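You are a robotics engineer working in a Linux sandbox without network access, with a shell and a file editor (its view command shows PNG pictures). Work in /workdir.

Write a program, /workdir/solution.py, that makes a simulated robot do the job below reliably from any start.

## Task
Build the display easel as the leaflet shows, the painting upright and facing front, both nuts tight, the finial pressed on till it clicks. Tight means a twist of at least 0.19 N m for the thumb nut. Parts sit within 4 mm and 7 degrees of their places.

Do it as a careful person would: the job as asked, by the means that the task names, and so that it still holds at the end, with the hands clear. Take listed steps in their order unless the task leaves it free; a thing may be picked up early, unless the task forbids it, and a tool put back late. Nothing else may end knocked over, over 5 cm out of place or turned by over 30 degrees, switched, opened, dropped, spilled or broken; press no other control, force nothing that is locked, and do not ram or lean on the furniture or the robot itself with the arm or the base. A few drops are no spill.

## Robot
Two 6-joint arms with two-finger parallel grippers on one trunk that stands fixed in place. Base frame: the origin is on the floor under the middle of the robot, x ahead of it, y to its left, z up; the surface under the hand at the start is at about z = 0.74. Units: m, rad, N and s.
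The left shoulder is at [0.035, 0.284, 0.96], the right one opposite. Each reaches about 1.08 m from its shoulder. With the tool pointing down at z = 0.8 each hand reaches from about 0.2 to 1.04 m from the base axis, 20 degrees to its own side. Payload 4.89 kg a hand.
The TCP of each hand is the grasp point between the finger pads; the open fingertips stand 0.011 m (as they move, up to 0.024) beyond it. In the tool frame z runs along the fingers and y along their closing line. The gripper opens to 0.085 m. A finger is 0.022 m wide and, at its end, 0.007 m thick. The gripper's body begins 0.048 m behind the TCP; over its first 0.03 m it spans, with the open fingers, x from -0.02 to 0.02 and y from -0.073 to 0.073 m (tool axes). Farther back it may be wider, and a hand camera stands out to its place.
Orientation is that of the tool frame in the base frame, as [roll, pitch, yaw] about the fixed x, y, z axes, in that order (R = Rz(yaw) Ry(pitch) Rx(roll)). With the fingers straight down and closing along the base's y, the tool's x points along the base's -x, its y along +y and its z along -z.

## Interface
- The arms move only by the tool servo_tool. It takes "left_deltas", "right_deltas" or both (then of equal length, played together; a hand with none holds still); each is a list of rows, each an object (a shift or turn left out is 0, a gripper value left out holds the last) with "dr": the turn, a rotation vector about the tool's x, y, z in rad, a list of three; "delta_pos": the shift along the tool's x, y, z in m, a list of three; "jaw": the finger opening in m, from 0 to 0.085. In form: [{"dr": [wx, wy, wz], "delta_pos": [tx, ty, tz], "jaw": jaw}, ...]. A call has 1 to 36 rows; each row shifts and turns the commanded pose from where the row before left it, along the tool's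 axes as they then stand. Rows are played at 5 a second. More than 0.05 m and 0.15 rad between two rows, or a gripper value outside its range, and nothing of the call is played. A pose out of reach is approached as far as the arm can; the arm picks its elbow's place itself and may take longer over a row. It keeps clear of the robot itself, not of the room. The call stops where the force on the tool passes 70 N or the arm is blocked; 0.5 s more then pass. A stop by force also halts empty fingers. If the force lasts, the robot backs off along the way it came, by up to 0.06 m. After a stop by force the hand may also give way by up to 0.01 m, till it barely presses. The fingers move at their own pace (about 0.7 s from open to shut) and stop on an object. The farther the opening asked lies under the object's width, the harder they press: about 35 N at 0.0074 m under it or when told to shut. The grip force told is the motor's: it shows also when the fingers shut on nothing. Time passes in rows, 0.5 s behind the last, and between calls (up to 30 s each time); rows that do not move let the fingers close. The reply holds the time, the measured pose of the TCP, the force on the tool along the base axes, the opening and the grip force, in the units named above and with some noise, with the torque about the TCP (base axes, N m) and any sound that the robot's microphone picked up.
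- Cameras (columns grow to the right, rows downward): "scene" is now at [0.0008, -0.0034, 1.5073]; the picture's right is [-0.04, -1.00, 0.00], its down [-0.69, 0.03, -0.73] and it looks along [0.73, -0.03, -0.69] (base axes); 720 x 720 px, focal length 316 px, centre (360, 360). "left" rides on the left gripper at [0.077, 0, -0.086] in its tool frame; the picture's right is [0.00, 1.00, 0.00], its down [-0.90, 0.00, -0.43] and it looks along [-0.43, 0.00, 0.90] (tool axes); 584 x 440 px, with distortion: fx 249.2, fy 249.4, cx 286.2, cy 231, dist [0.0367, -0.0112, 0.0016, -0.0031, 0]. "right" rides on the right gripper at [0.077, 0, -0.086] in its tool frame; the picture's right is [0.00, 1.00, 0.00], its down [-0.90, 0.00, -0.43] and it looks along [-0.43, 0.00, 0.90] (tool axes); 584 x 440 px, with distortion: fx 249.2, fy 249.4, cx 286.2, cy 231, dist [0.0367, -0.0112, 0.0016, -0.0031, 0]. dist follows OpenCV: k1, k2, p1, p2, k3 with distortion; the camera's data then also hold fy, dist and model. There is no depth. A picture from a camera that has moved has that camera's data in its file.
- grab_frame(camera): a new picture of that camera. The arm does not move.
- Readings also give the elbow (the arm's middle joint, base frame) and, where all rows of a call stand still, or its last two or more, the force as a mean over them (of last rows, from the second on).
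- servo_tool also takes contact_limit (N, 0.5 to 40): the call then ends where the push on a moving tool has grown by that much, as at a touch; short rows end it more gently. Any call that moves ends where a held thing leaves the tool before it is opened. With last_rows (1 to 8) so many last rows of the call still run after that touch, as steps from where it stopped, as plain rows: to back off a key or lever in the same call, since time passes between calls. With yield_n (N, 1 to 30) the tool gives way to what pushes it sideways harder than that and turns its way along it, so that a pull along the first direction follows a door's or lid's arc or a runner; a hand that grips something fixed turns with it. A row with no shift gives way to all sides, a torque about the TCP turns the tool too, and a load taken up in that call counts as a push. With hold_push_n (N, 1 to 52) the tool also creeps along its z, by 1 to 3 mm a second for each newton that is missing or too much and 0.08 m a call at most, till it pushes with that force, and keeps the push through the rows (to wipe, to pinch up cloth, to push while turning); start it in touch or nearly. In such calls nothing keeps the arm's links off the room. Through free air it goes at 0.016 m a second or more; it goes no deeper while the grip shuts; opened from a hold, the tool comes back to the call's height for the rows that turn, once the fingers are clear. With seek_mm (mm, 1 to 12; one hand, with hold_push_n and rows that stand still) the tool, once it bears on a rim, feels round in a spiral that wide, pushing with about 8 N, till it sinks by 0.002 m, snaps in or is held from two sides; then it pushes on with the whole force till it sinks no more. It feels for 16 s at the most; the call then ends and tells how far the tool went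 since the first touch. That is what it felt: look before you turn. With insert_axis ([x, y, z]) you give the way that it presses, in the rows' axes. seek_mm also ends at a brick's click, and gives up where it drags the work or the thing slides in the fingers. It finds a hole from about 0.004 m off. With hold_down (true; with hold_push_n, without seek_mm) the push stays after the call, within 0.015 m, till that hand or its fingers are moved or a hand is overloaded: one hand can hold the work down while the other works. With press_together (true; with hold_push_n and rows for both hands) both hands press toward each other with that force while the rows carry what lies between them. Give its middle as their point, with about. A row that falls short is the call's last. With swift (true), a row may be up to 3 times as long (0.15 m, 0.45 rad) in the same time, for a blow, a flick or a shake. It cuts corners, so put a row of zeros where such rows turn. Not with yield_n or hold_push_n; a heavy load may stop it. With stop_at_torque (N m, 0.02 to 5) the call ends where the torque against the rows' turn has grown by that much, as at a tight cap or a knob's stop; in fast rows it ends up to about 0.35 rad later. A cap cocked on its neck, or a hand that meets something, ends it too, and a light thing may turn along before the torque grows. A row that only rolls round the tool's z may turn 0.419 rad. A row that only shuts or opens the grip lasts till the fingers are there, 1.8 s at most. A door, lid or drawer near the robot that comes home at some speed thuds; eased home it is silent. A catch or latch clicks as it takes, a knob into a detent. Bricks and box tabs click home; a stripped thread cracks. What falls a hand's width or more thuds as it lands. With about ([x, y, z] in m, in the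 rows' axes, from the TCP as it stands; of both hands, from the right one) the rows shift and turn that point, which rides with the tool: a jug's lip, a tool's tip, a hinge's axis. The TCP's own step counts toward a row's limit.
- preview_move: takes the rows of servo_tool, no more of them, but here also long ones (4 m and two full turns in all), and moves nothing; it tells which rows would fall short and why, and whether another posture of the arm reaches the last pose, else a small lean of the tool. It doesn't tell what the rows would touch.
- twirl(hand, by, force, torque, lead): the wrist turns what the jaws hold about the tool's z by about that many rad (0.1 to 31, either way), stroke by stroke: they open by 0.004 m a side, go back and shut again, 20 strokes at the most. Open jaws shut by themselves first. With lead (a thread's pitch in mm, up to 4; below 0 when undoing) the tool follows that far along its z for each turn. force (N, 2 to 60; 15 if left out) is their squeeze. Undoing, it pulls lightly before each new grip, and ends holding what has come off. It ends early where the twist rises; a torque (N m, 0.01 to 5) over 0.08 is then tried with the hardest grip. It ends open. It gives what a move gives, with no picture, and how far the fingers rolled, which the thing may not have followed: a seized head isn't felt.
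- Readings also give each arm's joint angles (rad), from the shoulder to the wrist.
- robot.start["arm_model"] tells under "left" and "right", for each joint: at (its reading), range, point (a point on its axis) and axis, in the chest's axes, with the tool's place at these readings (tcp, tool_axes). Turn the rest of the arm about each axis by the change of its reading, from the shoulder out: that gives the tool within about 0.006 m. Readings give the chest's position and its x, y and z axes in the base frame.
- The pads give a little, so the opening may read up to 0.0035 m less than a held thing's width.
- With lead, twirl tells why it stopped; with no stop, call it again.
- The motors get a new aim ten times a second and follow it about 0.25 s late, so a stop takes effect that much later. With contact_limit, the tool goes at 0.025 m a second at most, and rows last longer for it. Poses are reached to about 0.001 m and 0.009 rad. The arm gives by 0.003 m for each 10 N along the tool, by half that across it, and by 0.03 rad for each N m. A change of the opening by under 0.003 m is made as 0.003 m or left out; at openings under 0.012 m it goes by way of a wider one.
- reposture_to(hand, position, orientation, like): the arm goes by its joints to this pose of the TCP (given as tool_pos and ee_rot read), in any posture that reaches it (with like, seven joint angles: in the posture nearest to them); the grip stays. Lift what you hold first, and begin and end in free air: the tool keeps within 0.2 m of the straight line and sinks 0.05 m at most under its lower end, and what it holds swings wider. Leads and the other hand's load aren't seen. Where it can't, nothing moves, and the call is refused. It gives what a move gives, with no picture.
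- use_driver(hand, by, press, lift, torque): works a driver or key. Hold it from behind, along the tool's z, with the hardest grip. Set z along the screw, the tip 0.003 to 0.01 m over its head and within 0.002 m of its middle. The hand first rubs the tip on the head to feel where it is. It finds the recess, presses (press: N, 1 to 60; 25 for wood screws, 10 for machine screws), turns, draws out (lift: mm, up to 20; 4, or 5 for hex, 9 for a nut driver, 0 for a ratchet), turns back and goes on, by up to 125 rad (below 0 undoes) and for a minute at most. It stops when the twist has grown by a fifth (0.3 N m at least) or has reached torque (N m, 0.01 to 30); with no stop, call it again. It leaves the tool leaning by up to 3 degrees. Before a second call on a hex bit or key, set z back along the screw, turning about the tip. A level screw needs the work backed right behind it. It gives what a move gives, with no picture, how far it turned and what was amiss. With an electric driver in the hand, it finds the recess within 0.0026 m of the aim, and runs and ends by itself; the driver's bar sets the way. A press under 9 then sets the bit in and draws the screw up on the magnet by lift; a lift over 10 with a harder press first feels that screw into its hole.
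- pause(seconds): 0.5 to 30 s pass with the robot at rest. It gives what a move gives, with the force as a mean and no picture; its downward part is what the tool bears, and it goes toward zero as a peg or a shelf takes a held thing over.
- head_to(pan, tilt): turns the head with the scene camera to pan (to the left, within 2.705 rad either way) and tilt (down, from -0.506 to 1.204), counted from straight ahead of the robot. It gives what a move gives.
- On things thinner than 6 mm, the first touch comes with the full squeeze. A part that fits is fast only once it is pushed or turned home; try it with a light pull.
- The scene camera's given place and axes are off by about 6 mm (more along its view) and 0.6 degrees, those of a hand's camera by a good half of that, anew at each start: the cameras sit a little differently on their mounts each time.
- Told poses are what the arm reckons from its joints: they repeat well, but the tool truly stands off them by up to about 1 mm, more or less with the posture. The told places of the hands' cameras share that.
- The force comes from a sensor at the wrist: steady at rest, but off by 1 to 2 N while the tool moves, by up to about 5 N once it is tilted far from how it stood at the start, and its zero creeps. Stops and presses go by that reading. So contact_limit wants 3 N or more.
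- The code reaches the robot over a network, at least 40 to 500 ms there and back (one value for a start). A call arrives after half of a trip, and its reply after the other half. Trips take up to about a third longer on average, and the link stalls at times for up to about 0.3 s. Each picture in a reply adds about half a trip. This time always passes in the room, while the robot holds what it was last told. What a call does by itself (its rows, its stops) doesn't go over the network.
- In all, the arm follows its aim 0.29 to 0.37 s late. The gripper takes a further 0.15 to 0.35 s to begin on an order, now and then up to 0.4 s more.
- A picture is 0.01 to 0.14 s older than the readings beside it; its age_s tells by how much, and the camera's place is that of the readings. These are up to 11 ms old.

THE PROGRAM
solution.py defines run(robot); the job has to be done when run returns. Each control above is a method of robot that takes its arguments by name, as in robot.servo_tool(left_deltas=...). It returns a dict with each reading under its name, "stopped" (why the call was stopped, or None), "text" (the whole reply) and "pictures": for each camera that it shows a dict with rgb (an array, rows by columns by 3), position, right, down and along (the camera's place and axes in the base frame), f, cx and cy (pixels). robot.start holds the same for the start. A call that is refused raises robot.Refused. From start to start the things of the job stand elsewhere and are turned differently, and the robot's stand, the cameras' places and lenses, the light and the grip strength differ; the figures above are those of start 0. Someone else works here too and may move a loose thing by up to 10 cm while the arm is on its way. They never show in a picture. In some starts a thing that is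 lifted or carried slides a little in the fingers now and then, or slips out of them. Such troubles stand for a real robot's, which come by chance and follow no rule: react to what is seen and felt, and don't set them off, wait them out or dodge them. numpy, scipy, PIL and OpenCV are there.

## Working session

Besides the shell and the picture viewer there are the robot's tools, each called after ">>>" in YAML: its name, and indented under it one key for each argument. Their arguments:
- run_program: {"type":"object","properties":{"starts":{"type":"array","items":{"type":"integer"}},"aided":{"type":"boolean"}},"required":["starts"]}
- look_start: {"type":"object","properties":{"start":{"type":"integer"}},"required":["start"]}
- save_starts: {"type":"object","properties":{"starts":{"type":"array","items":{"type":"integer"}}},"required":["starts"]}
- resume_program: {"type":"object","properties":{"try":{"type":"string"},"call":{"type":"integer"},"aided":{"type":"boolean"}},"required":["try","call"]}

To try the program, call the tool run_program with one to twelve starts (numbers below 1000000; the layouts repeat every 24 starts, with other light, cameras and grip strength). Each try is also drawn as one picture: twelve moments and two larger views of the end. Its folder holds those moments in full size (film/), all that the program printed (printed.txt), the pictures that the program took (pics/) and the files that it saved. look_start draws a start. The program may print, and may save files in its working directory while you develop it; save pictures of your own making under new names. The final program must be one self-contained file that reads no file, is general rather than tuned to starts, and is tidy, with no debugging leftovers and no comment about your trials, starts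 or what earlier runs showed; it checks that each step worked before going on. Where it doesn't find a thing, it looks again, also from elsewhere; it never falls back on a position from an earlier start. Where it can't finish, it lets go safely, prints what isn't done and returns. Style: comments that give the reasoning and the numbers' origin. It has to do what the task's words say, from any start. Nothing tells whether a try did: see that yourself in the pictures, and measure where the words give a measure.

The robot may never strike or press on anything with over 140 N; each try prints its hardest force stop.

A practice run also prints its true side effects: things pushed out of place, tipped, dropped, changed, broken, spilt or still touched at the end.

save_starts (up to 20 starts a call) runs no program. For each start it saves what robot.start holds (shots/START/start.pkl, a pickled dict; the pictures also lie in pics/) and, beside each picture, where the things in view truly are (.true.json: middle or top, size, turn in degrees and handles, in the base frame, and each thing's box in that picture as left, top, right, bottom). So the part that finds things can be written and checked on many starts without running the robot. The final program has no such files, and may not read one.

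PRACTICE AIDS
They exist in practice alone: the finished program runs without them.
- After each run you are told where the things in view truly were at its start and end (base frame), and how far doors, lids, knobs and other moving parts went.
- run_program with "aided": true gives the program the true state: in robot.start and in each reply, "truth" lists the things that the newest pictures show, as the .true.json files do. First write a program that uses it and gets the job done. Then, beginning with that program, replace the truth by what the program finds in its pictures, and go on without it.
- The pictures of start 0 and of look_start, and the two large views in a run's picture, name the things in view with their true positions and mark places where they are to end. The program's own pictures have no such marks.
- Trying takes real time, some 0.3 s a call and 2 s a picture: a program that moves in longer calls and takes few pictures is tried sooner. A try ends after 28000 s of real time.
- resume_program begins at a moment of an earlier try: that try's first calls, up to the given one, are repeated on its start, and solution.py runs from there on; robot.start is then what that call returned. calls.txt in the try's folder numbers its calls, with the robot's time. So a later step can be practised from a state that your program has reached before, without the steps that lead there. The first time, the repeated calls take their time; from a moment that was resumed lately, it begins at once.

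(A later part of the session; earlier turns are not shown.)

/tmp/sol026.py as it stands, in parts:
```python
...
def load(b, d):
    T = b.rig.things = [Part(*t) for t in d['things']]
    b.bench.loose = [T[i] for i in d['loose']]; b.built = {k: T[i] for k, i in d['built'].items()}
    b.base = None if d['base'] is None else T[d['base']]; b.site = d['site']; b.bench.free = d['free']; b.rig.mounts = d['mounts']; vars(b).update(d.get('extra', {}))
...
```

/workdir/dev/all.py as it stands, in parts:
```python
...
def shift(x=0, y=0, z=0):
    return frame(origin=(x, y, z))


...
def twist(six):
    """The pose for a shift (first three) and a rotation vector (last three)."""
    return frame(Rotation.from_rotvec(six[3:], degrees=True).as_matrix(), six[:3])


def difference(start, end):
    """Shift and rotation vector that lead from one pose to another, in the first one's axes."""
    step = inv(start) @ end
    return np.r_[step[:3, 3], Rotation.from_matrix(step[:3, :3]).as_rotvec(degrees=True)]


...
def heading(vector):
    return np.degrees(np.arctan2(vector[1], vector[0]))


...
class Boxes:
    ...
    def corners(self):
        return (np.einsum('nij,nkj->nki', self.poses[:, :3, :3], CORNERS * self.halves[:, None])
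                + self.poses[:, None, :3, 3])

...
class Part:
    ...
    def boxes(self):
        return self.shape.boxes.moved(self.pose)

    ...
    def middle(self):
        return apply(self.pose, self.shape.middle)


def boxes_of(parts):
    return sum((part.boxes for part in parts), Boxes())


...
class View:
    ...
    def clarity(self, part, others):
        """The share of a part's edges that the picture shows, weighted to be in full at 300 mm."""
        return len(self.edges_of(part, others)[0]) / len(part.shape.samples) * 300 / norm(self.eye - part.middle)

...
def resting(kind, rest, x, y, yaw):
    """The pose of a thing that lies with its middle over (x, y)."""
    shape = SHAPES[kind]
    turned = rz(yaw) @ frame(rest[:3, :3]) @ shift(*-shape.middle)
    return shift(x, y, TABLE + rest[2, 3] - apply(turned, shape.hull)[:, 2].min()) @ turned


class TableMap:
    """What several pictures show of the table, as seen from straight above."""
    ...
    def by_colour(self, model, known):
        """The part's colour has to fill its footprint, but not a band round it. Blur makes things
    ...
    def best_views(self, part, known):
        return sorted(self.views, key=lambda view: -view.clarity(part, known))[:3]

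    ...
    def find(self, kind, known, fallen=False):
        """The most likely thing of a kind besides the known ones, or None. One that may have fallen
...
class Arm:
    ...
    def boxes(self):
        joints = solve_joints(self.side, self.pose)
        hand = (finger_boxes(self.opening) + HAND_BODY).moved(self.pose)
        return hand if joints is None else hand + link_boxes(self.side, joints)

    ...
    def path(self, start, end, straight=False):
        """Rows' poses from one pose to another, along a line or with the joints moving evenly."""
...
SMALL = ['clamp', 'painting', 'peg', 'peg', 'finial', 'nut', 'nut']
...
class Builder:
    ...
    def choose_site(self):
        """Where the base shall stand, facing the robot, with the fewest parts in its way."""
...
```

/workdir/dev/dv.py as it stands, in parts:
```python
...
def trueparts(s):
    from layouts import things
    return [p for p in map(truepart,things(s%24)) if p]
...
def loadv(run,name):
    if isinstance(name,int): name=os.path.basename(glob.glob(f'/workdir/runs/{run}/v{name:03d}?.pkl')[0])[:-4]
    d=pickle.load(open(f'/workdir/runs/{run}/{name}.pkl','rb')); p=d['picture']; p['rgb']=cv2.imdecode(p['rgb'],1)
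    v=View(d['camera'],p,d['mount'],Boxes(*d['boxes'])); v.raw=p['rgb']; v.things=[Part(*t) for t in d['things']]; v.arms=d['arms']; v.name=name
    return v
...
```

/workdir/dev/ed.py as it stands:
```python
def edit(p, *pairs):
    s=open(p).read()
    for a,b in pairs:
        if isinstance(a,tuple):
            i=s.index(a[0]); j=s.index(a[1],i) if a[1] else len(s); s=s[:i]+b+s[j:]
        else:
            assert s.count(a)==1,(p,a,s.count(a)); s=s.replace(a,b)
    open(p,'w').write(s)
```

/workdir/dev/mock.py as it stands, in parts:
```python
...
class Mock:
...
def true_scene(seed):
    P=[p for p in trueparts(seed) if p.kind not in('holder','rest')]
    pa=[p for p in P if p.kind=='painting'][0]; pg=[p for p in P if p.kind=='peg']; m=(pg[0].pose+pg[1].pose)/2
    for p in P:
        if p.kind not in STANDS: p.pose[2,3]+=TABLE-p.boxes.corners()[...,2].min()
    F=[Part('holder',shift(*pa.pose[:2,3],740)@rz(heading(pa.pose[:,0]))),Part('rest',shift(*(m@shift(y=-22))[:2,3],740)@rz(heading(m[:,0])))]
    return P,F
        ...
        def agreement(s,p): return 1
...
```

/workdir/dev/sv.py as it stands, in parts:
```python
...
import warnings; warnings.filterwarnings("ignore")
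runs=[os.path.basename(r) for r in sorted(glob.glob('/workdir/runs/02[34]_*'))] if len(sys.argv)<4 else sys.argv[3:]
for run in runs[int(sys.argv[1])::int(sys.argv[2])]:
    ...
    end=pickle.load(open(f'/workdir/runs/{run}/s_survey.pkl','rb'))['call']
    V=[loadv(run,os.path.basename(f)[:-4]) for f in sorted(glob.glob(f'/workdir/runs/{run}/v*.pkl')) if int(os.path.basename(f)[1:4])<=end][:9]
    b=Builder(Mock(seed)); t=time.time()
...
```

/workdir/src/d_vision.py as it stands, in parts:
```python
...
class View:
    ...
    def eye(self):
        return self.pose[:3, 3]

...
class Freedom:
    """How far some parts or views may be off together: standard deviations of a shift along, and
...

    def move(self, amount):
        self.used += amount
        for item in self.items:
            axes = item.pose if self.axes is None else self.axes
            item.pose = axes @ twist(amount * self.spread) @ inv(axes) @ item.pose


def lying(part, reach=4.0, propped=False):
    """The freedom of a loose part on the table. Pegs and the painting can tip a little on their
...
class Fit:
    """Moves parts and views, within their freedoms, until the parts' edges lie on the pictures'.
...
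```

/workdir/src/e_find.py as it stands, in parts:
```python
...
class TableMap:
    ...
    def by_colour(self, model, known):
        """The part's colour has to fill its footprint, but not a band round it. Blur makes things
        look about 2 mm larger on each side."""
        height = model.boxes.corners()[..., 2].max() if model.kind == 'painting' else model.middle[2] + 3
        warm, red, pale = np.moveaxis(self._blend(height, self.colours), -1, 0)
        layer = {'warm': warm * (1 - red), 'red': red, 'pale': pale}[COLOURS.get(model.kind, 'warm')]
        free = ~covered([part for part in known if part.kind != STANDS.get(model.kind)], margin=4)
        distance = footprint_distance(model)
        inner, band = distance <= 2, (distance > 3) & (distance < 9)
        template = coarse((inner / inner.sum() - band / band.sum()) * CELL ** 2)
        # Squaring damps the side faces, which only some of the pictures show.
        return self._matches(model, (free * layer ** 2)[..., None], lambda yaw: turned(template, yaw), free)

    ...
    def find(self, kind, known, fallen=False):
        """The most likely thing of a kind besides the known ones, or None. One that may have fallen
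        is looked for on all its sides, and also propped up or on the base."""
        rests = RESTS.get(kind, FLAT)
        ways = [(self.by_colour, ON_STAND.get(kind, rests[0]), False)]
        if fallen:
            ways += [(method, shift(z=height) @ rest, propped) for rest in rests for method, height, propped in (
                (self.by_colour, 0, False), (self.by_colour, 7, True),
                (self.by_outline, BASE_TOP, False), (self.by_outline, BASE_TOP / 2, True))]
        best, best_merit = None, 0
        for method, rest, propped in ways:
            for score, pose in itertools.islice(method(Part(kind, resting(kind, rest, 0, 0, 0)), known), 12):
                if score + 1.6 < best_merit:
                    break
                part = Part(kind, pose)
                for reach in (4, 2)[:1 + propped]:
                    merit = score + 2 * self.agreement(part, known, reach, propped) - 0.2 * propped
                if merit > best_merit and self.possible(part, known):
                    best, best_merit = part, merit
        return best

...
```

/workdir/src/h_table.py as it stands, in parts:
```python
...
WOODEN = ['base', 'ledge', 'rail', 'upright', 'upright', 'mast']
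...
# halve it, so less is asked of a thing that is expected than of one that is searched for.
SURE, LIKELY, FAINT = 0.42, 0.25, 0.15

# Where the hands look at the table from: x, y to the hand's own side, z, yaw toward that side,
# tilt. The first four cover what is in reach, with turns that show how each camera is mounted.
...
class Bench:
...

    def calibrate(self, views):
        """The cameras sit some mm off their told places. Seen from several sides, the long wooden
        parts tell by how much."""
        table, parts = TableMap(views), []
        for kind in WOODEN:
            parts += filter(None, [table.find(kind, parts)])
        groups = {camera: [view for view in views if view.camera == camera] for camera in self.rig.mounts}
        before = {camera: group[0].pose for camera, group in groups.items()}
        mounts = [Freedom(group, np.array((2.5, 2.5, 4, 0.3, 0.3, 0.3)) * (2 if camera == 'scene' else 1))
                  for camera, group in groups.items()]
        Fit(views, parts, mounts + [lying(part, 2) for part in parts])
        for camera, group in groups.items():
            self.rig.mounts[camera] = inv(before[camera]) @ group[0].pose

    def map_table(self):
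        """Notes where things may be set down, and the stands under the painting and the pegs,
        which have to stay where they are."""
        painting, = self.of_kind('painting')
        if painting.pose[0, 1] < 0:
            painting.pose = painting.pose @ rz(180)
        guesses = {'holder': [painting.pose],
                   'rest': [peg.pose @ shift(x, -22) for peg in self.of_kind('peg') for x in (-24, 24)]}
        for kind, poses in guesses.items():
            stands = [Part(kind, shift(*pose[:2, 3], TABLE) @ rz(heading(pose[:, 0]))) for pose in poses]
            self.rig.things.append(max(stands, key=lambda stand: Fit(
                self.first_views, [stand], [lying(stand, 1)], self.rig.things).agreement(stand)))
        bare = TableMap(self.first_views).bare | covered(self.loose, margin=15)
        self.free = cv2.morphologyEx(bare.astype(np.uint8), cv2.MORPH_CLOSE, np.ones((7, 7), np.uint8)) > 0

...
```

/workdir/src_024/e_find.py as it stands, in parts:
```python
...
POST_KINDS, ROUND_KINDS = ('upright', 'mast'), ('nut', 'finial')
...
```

View /workdir/dev/a.png

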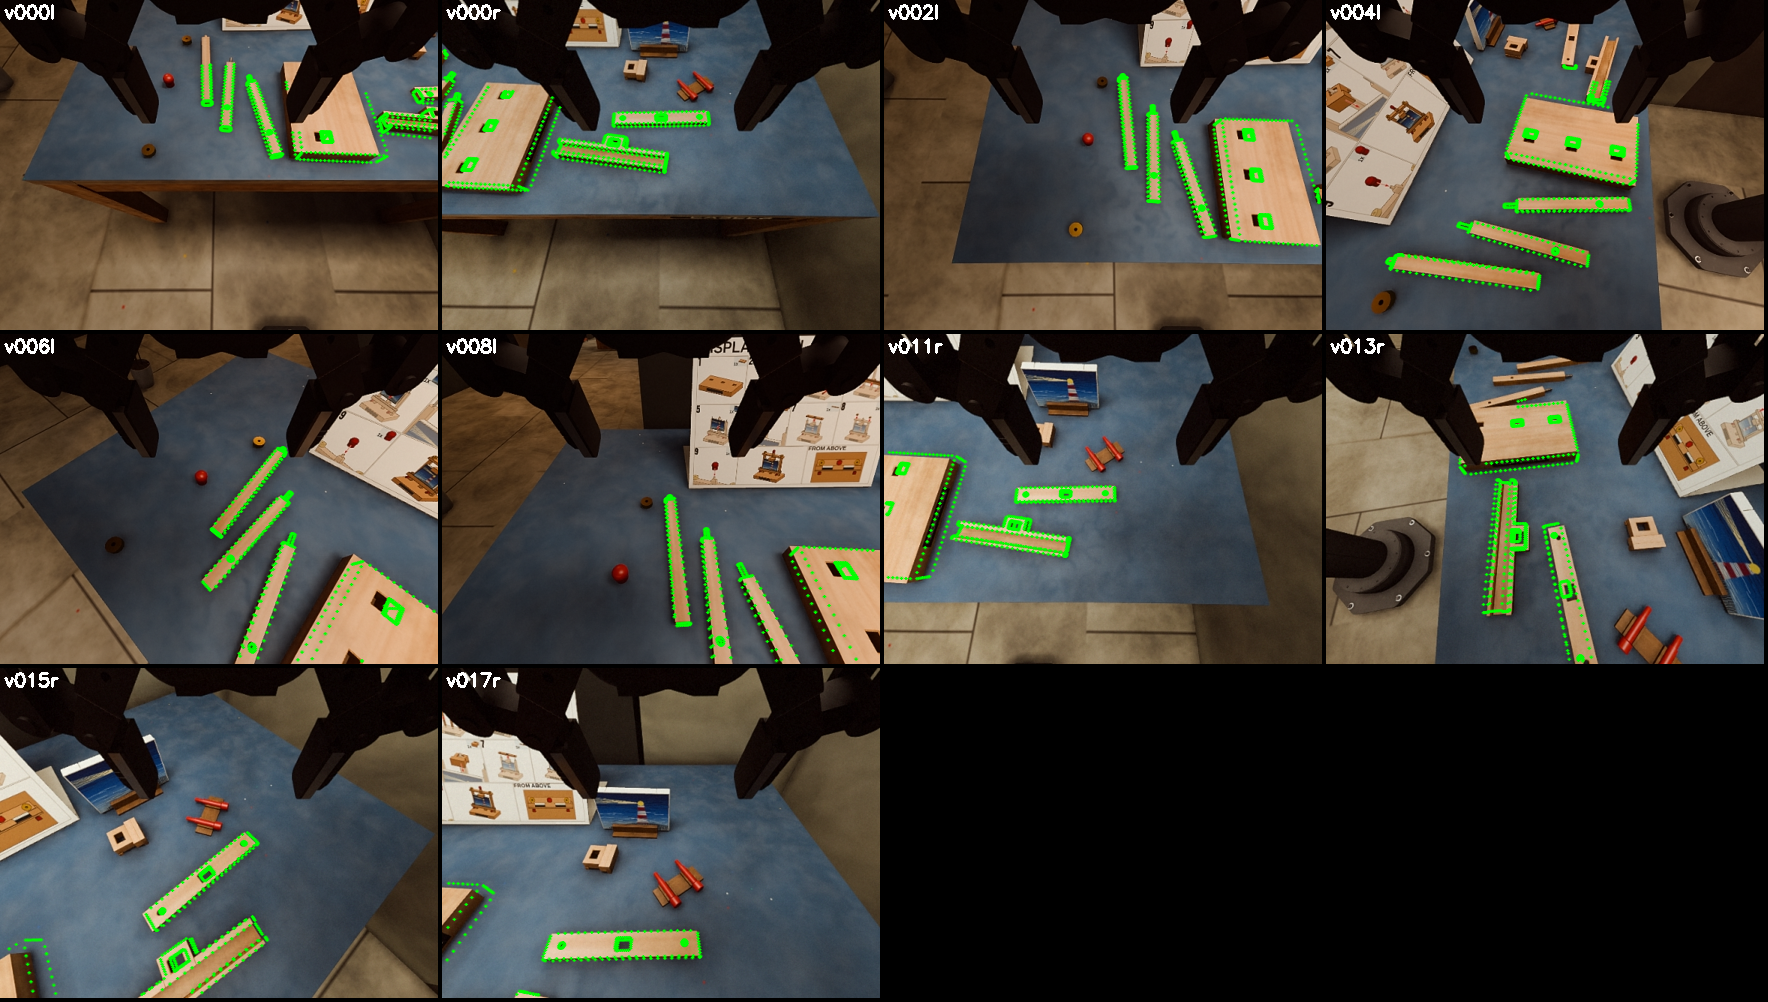

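```bash
cd /workdir/dev; export OMP_NUM_THREADS=1 OPENBLAS_NUM_THREADS=1; cat > t.py <<'E'
from ed import edit
edit('/workdir/src/h_table.py',
(("    def calibrate(self, views):","    def map_table"),'''    def calibrate(self, views):
        """The cameras sit some mm off their told places. Seen from several sides, the long wooden
        parts tell by how much. Each view is first free to find the right edges by itself; the
        views of one camera are then made to share one correction."""
        before = {view.camera: (view, view.pose) for view in views}
        mounts = [Freedom([view for view in views if view.camera == camera],
                          np.array(MOUNT_SPREAD) * (2 if camera == 'scene' else 1)) for camera in before]
        for _ in range(3):
            table, parts = TableMap(views), []
            for kind in WOODEN:
                parts += filter(None, [table.find(kind, parts)])
            singles = [Freedom([view], MOUNT_SPREAD) for view in views]
            freedoms = singles + [lying(part) for part in parts] + mounts
            Fit(views, parts, freedoms)
            for _ in range(2):
                for single in singles:
                    single.narrow(6)
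                fit = Fit(views, parts, freedoms, search=False)
            if all(fit.agreement(part) > SURE for part in parts):
                break
        for camera, (view, pose) in before.items():
            self.rig.mounts[camera] = self.rig.mounts[camera] @ inv(pose) @ view.pose

'''),
("SURE, LIKELY, FAINT = 0.42, 0.25, 0.15\n","SURE, LIKELY, FAINT = 0.42, 0.25, 0.15\nMOUNT_SPREAD = (3, 3, 4.5, 0.3, 0.3, 0.3)       # of a hand camera, a good half of the scene camera's\n"))
edit('/workdir/src/d_vision.py',
("    def move(self, amount):","    def narrow(self, factor):\n        self.spread, self.used = self.spread / factor, self.used * factor\n\n    def move(self, amount):"))
E
python t.py; cat > cal.py <<'E'
from dv import *
from mock import Mock
import dv, warnings; warnings.filterwarnings("ignore")
runs=[os.path.basename(r) for r in sorted(glob.glob('/workdir/runs/026_*'))+sorted(glob.glob('/workdir/runs/024_*'))]
SC=float(sys.argv[3]); runs=sys.argv[4:] or runs
_F=Fit; LOG=[]
def F(v,p,f,*a,**k):
    r=_F(v,p,f,*a,**k)
    if len(v)>5: LOG.append((p,[round(float(r.agreement(x)),2) for x in p]))
    return r
dv.Fit=F
for run in runs[int(sys.argv[1])::int(sys.argv[2])]:
    seed=int(run.split('start')[1])%24; d=pickle.load(open(f'/workdir/runs/{run}/s_survey.pkl','rb')); rng=np.random.default_rng(seed+int(SC*100))
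    V=[loadv(run,os.path.basename(f)[:-4]) for f in sorted(glob.glob(f'/workdir/runs/{run}/v*.pkl')) if int(os.path.basename(f)[1:4])<=d['call']][:11 if '026' in run else 9]
    E={c:twist(rng.normal(0,1,6)*[2.3,2.3,4,.25,.25,.25]*SC*(2 if c=='scene' else 1)) for c in d['mounts']}
    if SC:
        for v in V: v.pose=v.pose@d['mounts'][v.camera]@E[v.camera]
    b=Builder(Mock(seed)); t=time.time(); LOG.clear(); b.bench.calibrate(V); T=trueparts(seed)
    e=[round(float(min(norm(p.middle-q.middle) for q in T if q.kind==p.kind)),1) for p in LOG[-1][0]]
    m=[difference(np.eye(4),(E[c] if SC else inv(d['mounts'][c]))@b.rig.mounts[c])[:3].round(1) for c in('left','right')]
    print(run,len(LOG)//3,'err',e,'ag',min(LOG[-1][1]),*m,'given',*[difference(np.eye(4),E[c])[:3].round() for c in('left','right')] if SC else '',f'{time.time()-t:.0f}s',flush=True)
E
(python cal.py 0 2 0 > o1.txt 2>&1 & python cal.py 1 2 0 > o2.txt 2>&1; wait); cat o1.txt o2.txt
```

```text
026_start38 1 err [0.4, 0.5, 0.3, 0.8, 1.4, 0.6] ag 0.69 [ 0.1  0.2 -0.1] [-0.2  0.3 -0.1] given 20s
026_start40 1 err [0.6, 0.5, 0.5, 0.7, 0.2, 0.5] ag 0.65 [ 0.2  0.4 -0.2] [-0.2  0.4 -0.3] given 21s
026_start42 1 err [1.1, 0.2, 0.6, 1.1, 1.2, 0.8] ag 0.64 [ 0.2  0.5 -0.1] [-0.1 -0.2 -0. ] given 20s
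026_start44 1 err [0.7, 0.3, 0.3, 0.9, 0.7, 1.0] ag 0.73 [-0.7  0.6 -0. ] [2.6 3.5 2.5] given 21s
024_start0 1 err [0.7, 0.7, 0.4, 0.4, 0.3, 0.7] ag 0.69 [ 0.4  0.2 -0.3] [-0.   0.2  0.3] given 19s
024_start10 1 err [0.7, 0.9, 0.4, 0.5, 0.2, 0.5] ag 0.65 [ 0.2  0.2 -0.2] [-0.1  0.4  0.1] given 19s
024_start12 1 err [0.4, 1.2, 0.9, 0.5, 0.3, 0.3] ag 0.68 [ 0.3  0.1 -0.2] [ 0.1 -0.1 -0. ] given 19s
024_start7 1 err [0.2, 0.6, 0.2, 0.4, 0.4, 0.4] ag 0.7 [-0.   0.1 -0.1] [-0.3  0.1  0. ] given 17s
026_start39 1 err [1.3, 0.8, 0.4, 0.4, 0.6, 1.2] ag 0.65 [ 0.1  0.3 -0.1] [-0.1  0.3 -0.1] given 20s
026_start41 1 err [0.2, 0.4, 0.2, 0.7, 1.5, 11.2] ag 0.45 [ 0.2  0.6 -0.2] [-0.4  0.3  0. ] given 21s
026_start43 1 err [0.1, 1.3, 1.7, 0.8, 0.8, 0.6] ag 0.63 [ 0.1 -0.2  0.4] [ 0.2  0.1 -0.1] given 20s
026_start45 2 err [0.3, 0.4, 0.5, 0.8, 0.9, 1.0] ag 0.62 [-0.1  0.4 -0.3] [-0.1  0.1  0.1] given 38s
024_start1 1 err [1.2, 0.9, 1.0, 1.1, 1.7, 2.0] ag 0.71 [-0.1 -0.1 -0.1] [ 0.2 -0.2  0.1] given 15s
024_start11 1 err [0.9, 1.9, 1.9, 1.1, 0.5, 0.4] ag 0.69 [-0.1  0.   0.1] [-0.  -0.1  0.1] given 19s
024_start13 1 err [0.5, 1.2, 1.3, 0.8, 1.2, 1.3] ag 0.66 [ 0.2 -0.   0.1] [-0.2  0.   0.1] given 17s
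024_start9 1 err [1.0, 0.7, 0.8, 0.4, 0.3, 0.7] ag 0.69 [0.2 0.2 0. ] [-0.4  0.5 -0.2] given 16s
```

```bash
cd /workdir/dev; export OMP_NUM_THREADS=1 OPENBLAS_NUM_THREADS=1; python - <<'E'
from ed import edit
edit('/workdir/src/h_table.py',("if all(fit.agreement(part) > SURE for part in parts):","if all(fit.agreement(part) > SURE + 0.1 for part in parts):"))
E
(timeout 560 python cal.py 0 2 1.6 > o1.txt 2>&1 & timeout 560 python cal.py 1 2 1.6 > o2.txt 2>&1; wait); cat o1.txt o2.txt
```

```text
026_start38 1 err [0.4, 0.5, 0.3, 0.8, 1.4, 0.6] ag 0.69 [ 0.1  0.2 -0.1] [-0.2  0.3 -0.1] given [ 2.  3. -5.] [-5.  1.  4.] 20s
026_start40 1 err [0.6, 0.5, 0.5, 0.2, 0.8, 0.5] ag 0.65 [ 0.1  0.5 -0.2] [-0.2  0.4 -0.3] given [-1.  2. -3.] [-3. -2. -5.] 18s
026_start42 1 err [1.1, 0.2, 0.6, 1.1, 1.2, 0.7] ag 0.64 [ 0.1  0.4 -0.1] [-0.  -0.3 -0.1] given [-0. -2.  0.] [ 2. -9. -9.] 19s
026_start44 2 err [0.7, 0.3, 0.3, 0.9, 0.8, 0.9] ag 0.74 [-0.6  0.6 -0.1] [2.6 3.6 2.5] given [ 2. -3. -7.] [ 2.  8. -9.] 33s
024_start0 1 err [0.6, 0.7, 0.4, 0.2, 0.4, 0.6] ag 0.69 [ 0.3  0.3 -0.3] [0.1 0.2 0.3] given [-5.  1. -6.] [ 6. -1.  5.] 17s
024_start10 1 err [0.7, 0.9, 0.4, 0.2, 0.5, 0.6] ag 0.65 [ 0.2  0.4 -0.2] [-0.1  0.4  0.1] given [-1.  7. -5.] [4. 2. 2.] 17s
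024_start12 1 err [0.4, 1.2, 0.9, 0.5, 0.3, 0.3] ag 0.67 [ 0.3  0.1 -0.2] [ 0.1 -0.1 -0. ] given [-2. -3.  7.] [2. 3. 4.] 17s
024_start7 1 err [0.2, 0.6, 0.2, 0.3, 0.3, 0.4] ag 0.69 [ 0.   0.1 -0.1] [-0.2  0.2 -0. ] given [ 4. -1.  5.] [ 4.  3. -4.] 18s
026_start39 3 err [1.4, 0.6, 0.4, 0.6, 0.5, 1.2] ag 0.44 [ 0.   0.6 -0.2] [-0.2  0.5 -0.2] given [3. 0. 8.] [-3.  3. -0.] 43s
026_start41 2 err [0.3, 0.2, 0.2, 0.6, 1.5, 0.6] ag 0.54 [ 0.5  2.  -0.7] [-0.7  0.5  0. ] given [ 5. -5. -7.] [2. 3. 2.] 33s
026_start43 3 err [20.6, 1.3, 1.6, 1.0, 0.9, 0.7] ag 0.24 [-0.4 -0.7  0.8] [ 0.   0.3 -0.2] given [ 1. -2. -5.] [-6.  0. -2.] 48s
026_start45 1 err [0.4, 0.5, 0.6, 0.9, 1.0, 1.1] ag 0.62 [-0.1  0.  -0.3] [0.  0.1 0.1] given [-2. -5. -9.] [-1.  7. -3.] 19s
024_start1 2 err [1.1, 0.8, 0.9, 1.7, 1.0, 2.0] ag 0.7 [-0.1 -0.1 -0. ] [0.3 0.  0.1] given [7. 5. 9.] [1. 5. 6.] 29s
024_start11 1 err [0.9, 1.9, 1.9, 1.2, 0.5, 0.5] ag 0.69 [-0.2  0.1  0. ] [-0.  -0.1  0.1] given [2. 0. 3.] [-1. -2. -1.] 18s
024_start13 1 err [0.6, 1.3, 1.4, 0.8, 1.2, 1.3] ag 0.66 [ 0.2 -0.1  0.1] [-0.1 -0.1  0.1] given [ 4. -0.  1.] [3. 4. 1.] 18s
024_start9 1 err [1.0, 0.7, 0.9, 0.3, 0.5, 0.8] ag 0.7 [0.3 0.3 0.1] [-0.3  0.5 -0.2] given [ 3. -1. 10.] [-1. -5.  4.] 19s
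```

```bash
cd /workdir/dev; export OMP_NUM_THREADS=1 OPENBLAS_NUM_THREADS=1; sed -i "s/for c in('left','right')\]$/for c in('left','right','scene')]/" cal.py; cat >> cal.py <<'E'
    if len(runs)<3:
        for p,a in LOG: print(a,[round(heading(x.pose[:,0])) for x in p])
        tm=TableMap(V); print([ (q.kind,round(heading(q.pose[:,0]))) for q in T if q.kind in WOODEN])
        for sc,pose in itertools.islice(tm.by_colour(Part('base',resting('base',np.eye(4),0,0,0)),[]),6):
            p=Part('base',pose); m0=p.middle; a=tm.agreement(p,[],4); print(round(sc,2),m0-T[0].middle,p.middle-T[0].middle,round(heading(p.pose[:,0])),round(a,2),[v.name for v in tm.best_views(p,[])])
E
(timeout 560 python cal.py 0 1 1.6 026_start39 > o1.txt 2>&1 & timeout 560 python cal.py 0 1 1.6 026_start43 > o2.txt 2>&1; wait); cat o1.txt o2.txt
```

```text
026_start39 3 err [1.4, 0.6, 0.4, 0.6, 0.5, 1.2] ag 0.44 [ 0.   0.6 -0.2] [-0.2  0.5 -0.2] [ 2.8 12.  14.4] given [3. 0. 8.] [-3.  3. -0.] 44s
[0.25, 0.34, 0.44, 0.74, 0.64, 0.53] [28, 41, -92, -96, -91, 90]
[0.23, 0.33, 0.5, 0.75, 0.63, 0.55] [28, 41, -92, -96, -91, 90]
[0.23, 0.36, 0.63, 0.76, 0.62, 0.53] [28, 41, -92, -96, -91, 90]
[0.74, 0.44, 0.63, 0.67, 0.68, 0.69] [86, 41, 88, -91, -96, -90]
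[0.74, 0.44, 0.62, 0.67, 0.67, 0.7] [86, 41, 88, -91, -96, -90]
[0.74, 0.42, 0.62, 0.68, 0.66, 0.66] [86, 41, 88, -91, -96, -90]
[0.75, 0.44, 0.63, 0.67, 0.67, 0.69] [86, 41, 87, -96, -91, -90]
[0.74, 0.44, 0.62, 0.67, 0.68, 0.7] [86, 41, 87, -96, -91, -90]
[0.74, 0.44, 0.62, 0.67, 0.67, 0.68] [86, 41, 87, -96, -91, -90]
[('base', 86), ('upright', -91), ('upright', -96), ('mast', -90), ('ledge', 41), ('rail', 87)]
0.51 [221. 245.   0.] [223.85 239.69   0.  ] -163 0.18 ['v008l', 'v004l', 'v006l']
0.51 [221. 245.   0.] [221.04 238.69   0.  ] 17 0.23 ['v008l', 'v004l', 'v006l']
0.49 [ -4. -13.   0.] [1.17 0.88 0.  ] 86 0.79 ['v004l', 'v013r', 'v006l']
0.49 [ -4. -13.   0.] [1.19 0.82 0.  ] -93 0.18 ['v004l', 'v013r', 'v002l']
0.44 [-7. 56.  0.] [ 4.7  45.74  0.  ] 176 0.16 ['v004l', 'v002l', 'v013r']
0.44 [-7. 56.  0.] [ 1.4  53.42  0.  ] -10 0.09 ['v004l', 'v006l', 'v008l']
026_start43 3 err [20.6, 1.3, 1.6, 1.0, 0.9, 0.7] ag 0.24 [-0.4 -0.7  0.8] [ 0.   0.3 -0.2] [ 5.2 -1.5  7.4] given [ 1. -2. -5.] [-6.  0. -2.] 47s
[0.7, 0.77, 0.75, 0.76, 0.78, 0.5] [-83, -113, 91, -88, -94, 87]
[0.7, 0.77, 0.75, 0.76, 0.78, 0.52] [-83, -113, 91, -88, -94, 87]
[0.7, 0.77, 0.75, 0.75, 0.77, 0.49] [-83, -113, 91, -88, -94, 87]
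[0.24, 0.77, 0.75, 0.76, 0.8, 0.65] [-83, -113, -89, -88, -94, -93]
[0.24, 0.77, 0.75, 0.76, 0.78, 0.64] [-83, -113, -89, -88, -94, -93]
[0.25, 0.77, 0.76, 0.76, 0.8, 0.63] [-83, -113, -89, -88, -94, -93]
[0.24, 0.77, 0.75, 0.76, 0.79, 0.64] [-83, -113, -89, -88, -94, -93]
[0.24, 0.77, 0.75, 0.76, 0.78, 0.64] [-83, -113, -89, -88, -94, -93]
[0.24, 0.77, 0.76, 0.76, 0.8, 0.63] [-83, -113, -89, -88, -94, -93]
[('base', -83), ('upright', -94), ('upright', -88), ('mast', -93), ('ledge', -113), ('rail', -89)]
0.48 [ 4. 19.  0.] [-3.02 24.84  0.  ] 97 0.11 ['v013r', 'v011r', 'v004l']
0.48 [ 4. 19.  0.] [-2.38 20.33  0.  ] -83 0.27 ['v013r', 'v011r', 'v004l']
0.44 [ 13. -50.   0.] [  6.02 -44.6    0.  ] -173 0.11 ['v013r', 'v015r', 'v017r']
0.44 [ 13. -50.   0.] [  6.43 -44.47   0.  ] 7 0.11 ['v013r', 'v015r', 'v011r']
0.44 [277.  46.   0.] [279.78  51.57   0.  ] -167 0.16 ['v013r', 'v017r', 'v008l']
0.44 [277.  46.   0.] [267.57  42.1    0.  ] 12 0.12 ['v017r', 'v008l', 'v013r']
```

```bash
cd /workdir/dev; export OMP_NUM_THREADS=1 OPENBLAS_NUM_THREADS=1; python - <<'E'
from dv import *
for r in sorted(glob.glob('/workdir/runs/026_*')):
    d=pickle.load(open(r+'/s_survey.pkl','rb')); K=WOODEN+SMALL
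    for k,_ in d['things']:
        if k in K: K.remove(k)
    print(r[-7:],K)
E
cat > t.py <<'E'
from dv import *
import warnings; warnings.filterwarnings("ignore")
runs=[os.path.basename(r) for r in sorted(glob.glob('/workdir/runs/026_*'))+sorted(glob.glob('/workdir/runs/024_*'))]
for run in runs[int(sys.argv[1])::2]:
    if '44' in run: continue
    seed=int(run.split('start')[1])%24; d=pickle.load(open(f'/workdir/runs/{run}/s_survey.pkl','rb'))
    V=[loadv(run,os.path.basename(f)[:-4]) for f in sorted(glob.glob(f'/workdir/runs/{run}/v*.pkl')) if int(os.path.basename(f)[1:4])<=d['call']][:11 if '026' in run else 9]
    for v in V: v.pose=v.pose@d['mounts'][v.camera]
    T=trueparts(seed); tm=TableMap(V); out=[]
    for dz in (0,6,13):
        m=Part('base',resting('base',np.eye(4),0,0,0)); m.pose=shift(z=dz)@m.pose
        L=list(itertools.islice(tm.by_colour(m,[]),12)); i=min(range(len(L)),key=lambda i:norm(L[i][1][:2,3]-T[0].middle[:2]))
        out.append(f'#{i} {L[i][0]:.2f} {(L[i][1][:2,3]-T[0].middle[:2]).round().astype(int).tolist()}')
    print(run,*out,sep=' | ',flush=True)
E
(python t.py 0 > o1.txt 2>&1 & python t.py 1 > o2.txt 2>&1; wait); cat o1.txt o2.txt
```

```text
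start38 []
start39 []
start40 []
start41 []
start42 ['clamp']
start43 ['base']
start44 ['base', 'rail', 'clamp', 'peg']
start45 ['clamp']
026_start38 | #4 0.47 [8, 13] | #0 0.54 [-1, 16] | #0 0.54 [-1, 16]
026_start40 | #0 0.47 [-5, -14] | #0 0.53 [4, 13] | #0 0.53 [4, 13]
026_start42 | #0 0.51 [3, 14] | #0 0.62 [0, -13] | #0 0.62 [0, -13]
024_start0 | #0 0.48 [0, 13] | #0 0.52 [3, -11] | #0 0.52 [3, -11]
024_start10 | #2 0.47 [6, 13] | #0 0.53 [0, -14] | #0 0.53 [0, -14]
024_start12 | #2 0.48 [-3, -14] | #0 0.57 [0, 13] | #0 0.57 [0, 13]
024_start7 | #2 0.47 [10, 7] | #0 0.53 [1, 10] | #0 0.53 [1, 10]
026_start39 | #2 0.49 [5, -13] | #0 0.60 [-1, -19] | #0 0.60 [-1, -19]
026_start41 | #0 0.58 [2, -6] | #0 0.64 [2, -9] | #0 0.64 [2, -9]
026_start43 | #0 0.48 [4, 19] | #0 0.58 [1, -11] | #0 0.58 [1, -11]
026_start45 | #4 0.48 [-3, -15] | #0 0.54 [0, 15] | #0 0.54 [0, 15]
024_start1 | #0 0.51 [3, 6] | #0 0.57 [3, 0] | #0 0.57 [3, 0]
024_start11 | #0 0.48 [-6, -7] | #0 0.53 [0, -10] | #0 0.53 [0, -10]
024_start13 | #1 0.53 [3, -7] | #0 0.60 [3, -10] | #0 0.60 [3, -10]
024_start9 | #0 0.52 [3, -15] | #0 0.61 [0, 12] | #0 0.61 [0, 12]
```

```bash
cd /workdir/runs; for r in 38 39 41; do head -6 026_start$r/log.txt | cut -c1-150; done; cd ../dev; export OMP_NUM_THREADS=1 OPENBLAS_NUM_THREADS=1; cat > t.py <<'E'
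from dv import *
import warnings; warnings.filterwarnings("ignore")
runs=[os.path.basename(r) for r in sorted(glob.glob('/workdir/runs/026_*'))]
for run in runs[int(sys.argv[1])::2]:
    if '44' in run: continue
    seed=int(run.split('start')[1])%24; d=pickle.load(open(f'/workdir/runs/{run}/s_survey.pkl','rb'))
    V=[loadv(run,os.path.basename(f)[:-4]) for f in sorted(glob.glob(f'/workdir/runs/{run}/v*.pkl')) if int(os.path.basename(f)[1:4])<=d['call']][:11 if '026' in run else 9]
    for v in V: v.pose=v.pose@d['mounts'][v.camera]
    T=trueparts(seed); tm=TableMap(V); out=[]; K=[Part(*t) for t in d['things'] if t[0] in WOODEN+['leaflet']]
    tc=[t for t in T if t.kind=='clamp'][0]
    print(run,'true',round(tm.agreement(Part('clamp',tc.pose),K),2),[round(v.clarity(tc,K),2) for v in tm.best_views(tc,K)],end=' ')
    for dz in (0,9):
        m=Part('clamp',resting('clamp',np.eye(4),0,0,0)); m.pose=shift(z=dz)@m.pose
        L=list(itertools.islice(tm.by_colour(m,K),12))
        for i,(sc,P) in enumerate(L):
            p=Part('clamp',shift(z=-dz)@P); e=difference(tc.pose@shift(*tc.shape.middle),p.pose@shift(*tc.shape.middle))
            if norm(e[:3])<20 and abs(e[5])<50: print(f'| #{i} {sc:.2f}',e[[0,1,5]].round(),round(tm.agreement(p,K,4),2),end=' ')
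        print('||',end=' ')
    print(flush=True)
E
(python t.py 0 > o1.txt 2>&1 & python t.py 1 > o2.txt 2>&1; wait); cat o1.txt o2.txt
```

```text
[18] survey []
[18] == done survey call 18 t=42
[18] == done map_table call 18 t=42
[18] pick clamp left 0 [668. 135. 752.] z [ 0.1  0.1 -1. ]  t=42
[27]  held 52.0
[31] pick base left 0 [865.  42. 756.] z [ 0.6  0.1 -0.8]  t=94
[18] survey []
[18] == done survey call 18 t=46
[18] == done map_table call 18 t=46
[18] pick rail right 1 [678. -31. 746.] z [ 0.  0. -1.]  t=46
[27]  held 30.0
[31] pick base left 0 [899.  30. 756.] z [-0.  -0.6 -0.8]  t=100
[18] survey []
[18] == done survey call 18 t=38
[18] == done map_table call 18 t=38
[18] pick upright left 0 [766. 128. 747.] z [-0.2 -0.  -1. ]  t=38
[20]  look True 0.45 fill 1.00 [-1.  -0.1  0. ]
[22]  look True 0.40 fill 1.00 [0.3 0.2 0. ]
026_start38 true 0.71 [np.float64(0.39), np.float64(0.35), np.float64(0.34)] | #0 0.64 [-1.  1.  2.] 0.71 || | #0 0.73 [-1.  1.  2.] 0.71 || 
026_start40 true 0.66 [np.float64(0.41), np.float64(0.39), np.float64(0.35)] | #2 0.57 [ 1. -3.  3.] 0.66 || | #4 0.58 [ 1. -3.  3.] 0.66 || 
026_start42 true 0.65 [np.float64(0.38), np.float64(0.38), np.float64(0.34)] || | #8 0.57 [-1.  2.  3.] 0.65 || 
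026_start39 true 0.71 [np.float64(0.51), np.float64(0.47), np.float64(0.41)] | #1 0.65 [0. 0. 2.] 0.71 || | #0 0.78 [-4. -1.  2.] 0.71 || 
026_start41 true 0.74 [np.float64(0.51), np.float64(0.39), np.float64(0.33)] | #0 0.73 [ 1. -1. -4.] 0.74 || | #0 0.78 [-1.  2. -4.] 0.74 | #10 0.51 [-1.  2. 46.] 0.22 || 
026_start43 true 0.71 [np.float64(0.36), np.float64(0.36), np.float64(0.35)] | #0 0.55 [-7. -2.  4.] 0.71 || | #2 0.61 [-8.  1. -6.] 0.71 | #11 0.49 [-7. -2. 44.] 0.19 || 
026_start45 true 0.58 [np.float64(0.33), np.float64(0.32), np.float64(0.29)] || | #0 0.62 [ 4. -4. -3.] 0.58 || 
```

```bash
cd /workdir/dev; export OMP_NUM_THREADS=1 OPENBLAS_NUM_THREADS=1; python - <<'E'
from ed import edit
edit('/workdir/src/e_find.py',
("        height = model.boxes.corners()[..., 2].max() if model.kind == 'painting' else model.middle[2] + 3\n",
 "        height = model.middle[2] + 3 if model.kind in ('peg', *ROUND_KINDS) else model.boxes.corners()[..., 2].max()\n"),
("0, 0, 0)), known), 12):","0, 0, 0)), known), 16):"),
("                for reach in (4, 2)[:1 + propped]:\n","                for reach in (10, 3) if kind == 'base' else (4, 2)[:1 + propped]:      # its thick sides mislead\n"))
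edit('/workdir/dev/sv.py',("'/workdir/runs/02[34]_*'","'/workdir/runs/02[46]_*'"),("<=end][:9]","<=end][:11 if '026' in run else 9]"))
E
(timeout 570 python sv.py 0 2 > o1.txt 2>&1 & timeout 570 python sv.py 1 2 > o2.txt 2>&1; wait); cat o1.txt o2.txt
```

```text
024_start0 9 missing [] leaflet True ['finial[0, 0, 0]a0.50'] 50s
024_start10 9 missing [] leaflet True ['finial[-1, 0, 0]a0.47'] 56s
024_start12 9 missing [] leaflet True [] 51s
024_start7 9 missing [] leaflet True [] 46s
026_start38 11 missing [] leaflet True [] 52s
026_start40 11 missing [] leaflet True [] 57s
026_start42 11 missing [] leaflet True [] 46s
026_start44 11 missing [] leaflet True [] 53s
024_start1 9 missing [] leaflet True ['clamp[1, 0, 0]a0.49'] 43s
024_start11 9 missing [] leaflet True [] 54s
024_start13 9 missing [] leaflet True [] 41s
024_start9 9 missing [] leaflet True [] 47s
026_start39 11 missing [] leaflet True [] 46s
026_start41 11 missing [] leaflet True ['mast[-1, 0, 0]a0.49'] 83s
026_start43 11 missing [] leaflet True [] 53s
026_start45 11 missing [] leaflet True [] 75s
```

```bash
cd /workdir/dev; export OMP_NUM_THREADS=1 OPENBLAS_NUM_THREADS=1; cat > t.py <<'E'
from mock import *
def way(start,end,pivot,turn,frac,step=1):
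    h=heading(start[:,0]); K=np.array([[*start[:2,3],h],[*pivot,h+turn*frac[0]],[*pivot,h+turn*frac[1]],[*end[:2,3],h+turn]])
    out=[]
    for a,b in itertools.pairwise(K):
        n=int(max(norm((b-a)[:2])/8,abs(b-a)[2]/3)/step)+1
        out+=[shift(x,y,TABLE)@rz(t) for x,y,t in np.linspace(a,b,n+1)[1:]]
    return out
for seed in range(int(sys.argv[1]),24,2):
    b=Builder(Mock(seed)); P,F=true_scene(seed); b.rig.things=P+F; b.bench.loose=list(P); b.bench.free=(GRID_X>600)&(abs(GRID_Y)<600)
    b.choose_site(); base=P[0]; S=Part('base',b.site).boxes; t=time.time()
    fixed=boxes_of(x for x in P+F if x.kind in('holder','rest','peg','painting')); mov=[p for p in P[1:] if p.kind not in STANDS]
    n0=[p.kind for p in mov if p.boxes.gap(S)<18]; d=difference(base.pose,b.site)[5]; res=[]
    for fracs in ([(0,1)],[(0,1),(1,1),(0,0),(.5,.5)]):
        best=(99,)
        for x,y,turn,frac in itertools.product(range(680,921,30),range(-120,121,30),[d]+[d-np.sign(d)*360]*bool(abs(d)>150),fracs):
            W=way(base.pose,b.site,(x,y),turn,frac,4); B=boxes_of(Part('base',p) for p in W)
            if B.gap(fixed)<12: continue
            n=[p.kind for p in mov if p.boxes.gap(S)<18 or p.boxes.gap(B,10)<6]
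            best=min(best,(len(n),len(W),n,x,y,frac))
        res.append(best)
    print(seed,base.middle[:2],round(d),n0,res[0],res[1][0],f'{time.time()-t:.0f}s',flush=True)
E
(timeout 570 python t.py 0 > o1.txt 2>&1 & timeout 570 python t.py 1 > o2.txt 2>&1; wait); cat o1.txt o2.txt
```

```text
0 [780. -30.] -103 [] (0, 13, [], 800, -30, (0, 1)) 0 1s
2 [907. -96.] -65 ['rail'] (1, 14, ['rail'], 710, -30, (0, 1)) 1 1s
4 [808. -54.] -110 ['upright'] (1, 15, ['upright'], 710, 0, (0, 1)) 1 1s
6 [810. -20.] 111 [] (0, 15, [], 710, -30, (0, 1)) 0 1s
8 [815.  19.] -168 [] (0, 19, [], 740, 30, (0, 1)) 0 1s
10 [840. -24.] -87 ['clamp'] (1, 13, ['clamp'], 740, 30, (0, 1)) 1 1s
12 [822.  30.] -88 [] (0, 13, [], 710, 60, (0, 1)) 0 1s
14 [865.  42.] 83 ['clamp'] (1, 12, ['clamp'], 740, 60, (0, 1)) 1 1s
16 [881.  24.] 95 ['clamp'] (1, 14, ['clamp'], 740, 30, (0, 1)) 1 1s
18 [843.  -4.] 178 [] (0, 20, [], 770, 0, (0, 1)) 0 1s
20 [810.  58.] -87 ['ledge'] (1, 13, ['ledge'], 710, 0, (0, 1)) 1 1s
22 [918. -82.] -89 ['upright', 'upright'] (2, 16, ['upright', 'upright'], 710, 0, (0, 1)) 2 1s
1 [837.  70.] -60 [] (0, 11, [], 740, 30, (0, 1)) 0 1s
3 [888. -32.] 30 [] (0, 10, [], 710, -30, (0, 1)) 0 1s
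5 [872. -85.] 138 ['upright', 'clamp'] (2, 19, ['upright', 'clamp'], 710, -30, (0, 1)) 2 1s
7 [845.  78.] -87 [] (0, 13, [], 740, 30, (0, 1)) 0 0s
9 [825.  43.] -2 ['ledge'] (1, 5, ['ledge'], 740, 30, (0, 1)) 1 0s
11 [906. -97.] -84 [] (1, 16, ['clamp'], 710, 0, (0, 1)) 1 1s
13 [825.  -7.] -12 [] (0, 6, [], 770, 0, (0, 1)) 0 0s
15 [898.  29.] -176 ['rail'] (1, 21, ['rail'], 740, 30, (0, 1)) 1 1s
17 [778. -26.] 176 ['upright'] (1, 18, ['upright'], 770, 0, (0, 1)) 1 1s
19 [869. -78.] -7 ['upright', 'clamp'] (2, 8, ['upright', 'clamp'], 710, -30, (0, 1)) 2 1s
21 [888.  76.] 90 ['clamp'] (1, 14, ['clamp'], 770, 30, (0, 1)) 1 1s
23 [899. -59.] 90 ['upright', 'ledge'] (2, 15, ['upright', 'ledge'], 740, 30, (0, 1)) 2 1s
```

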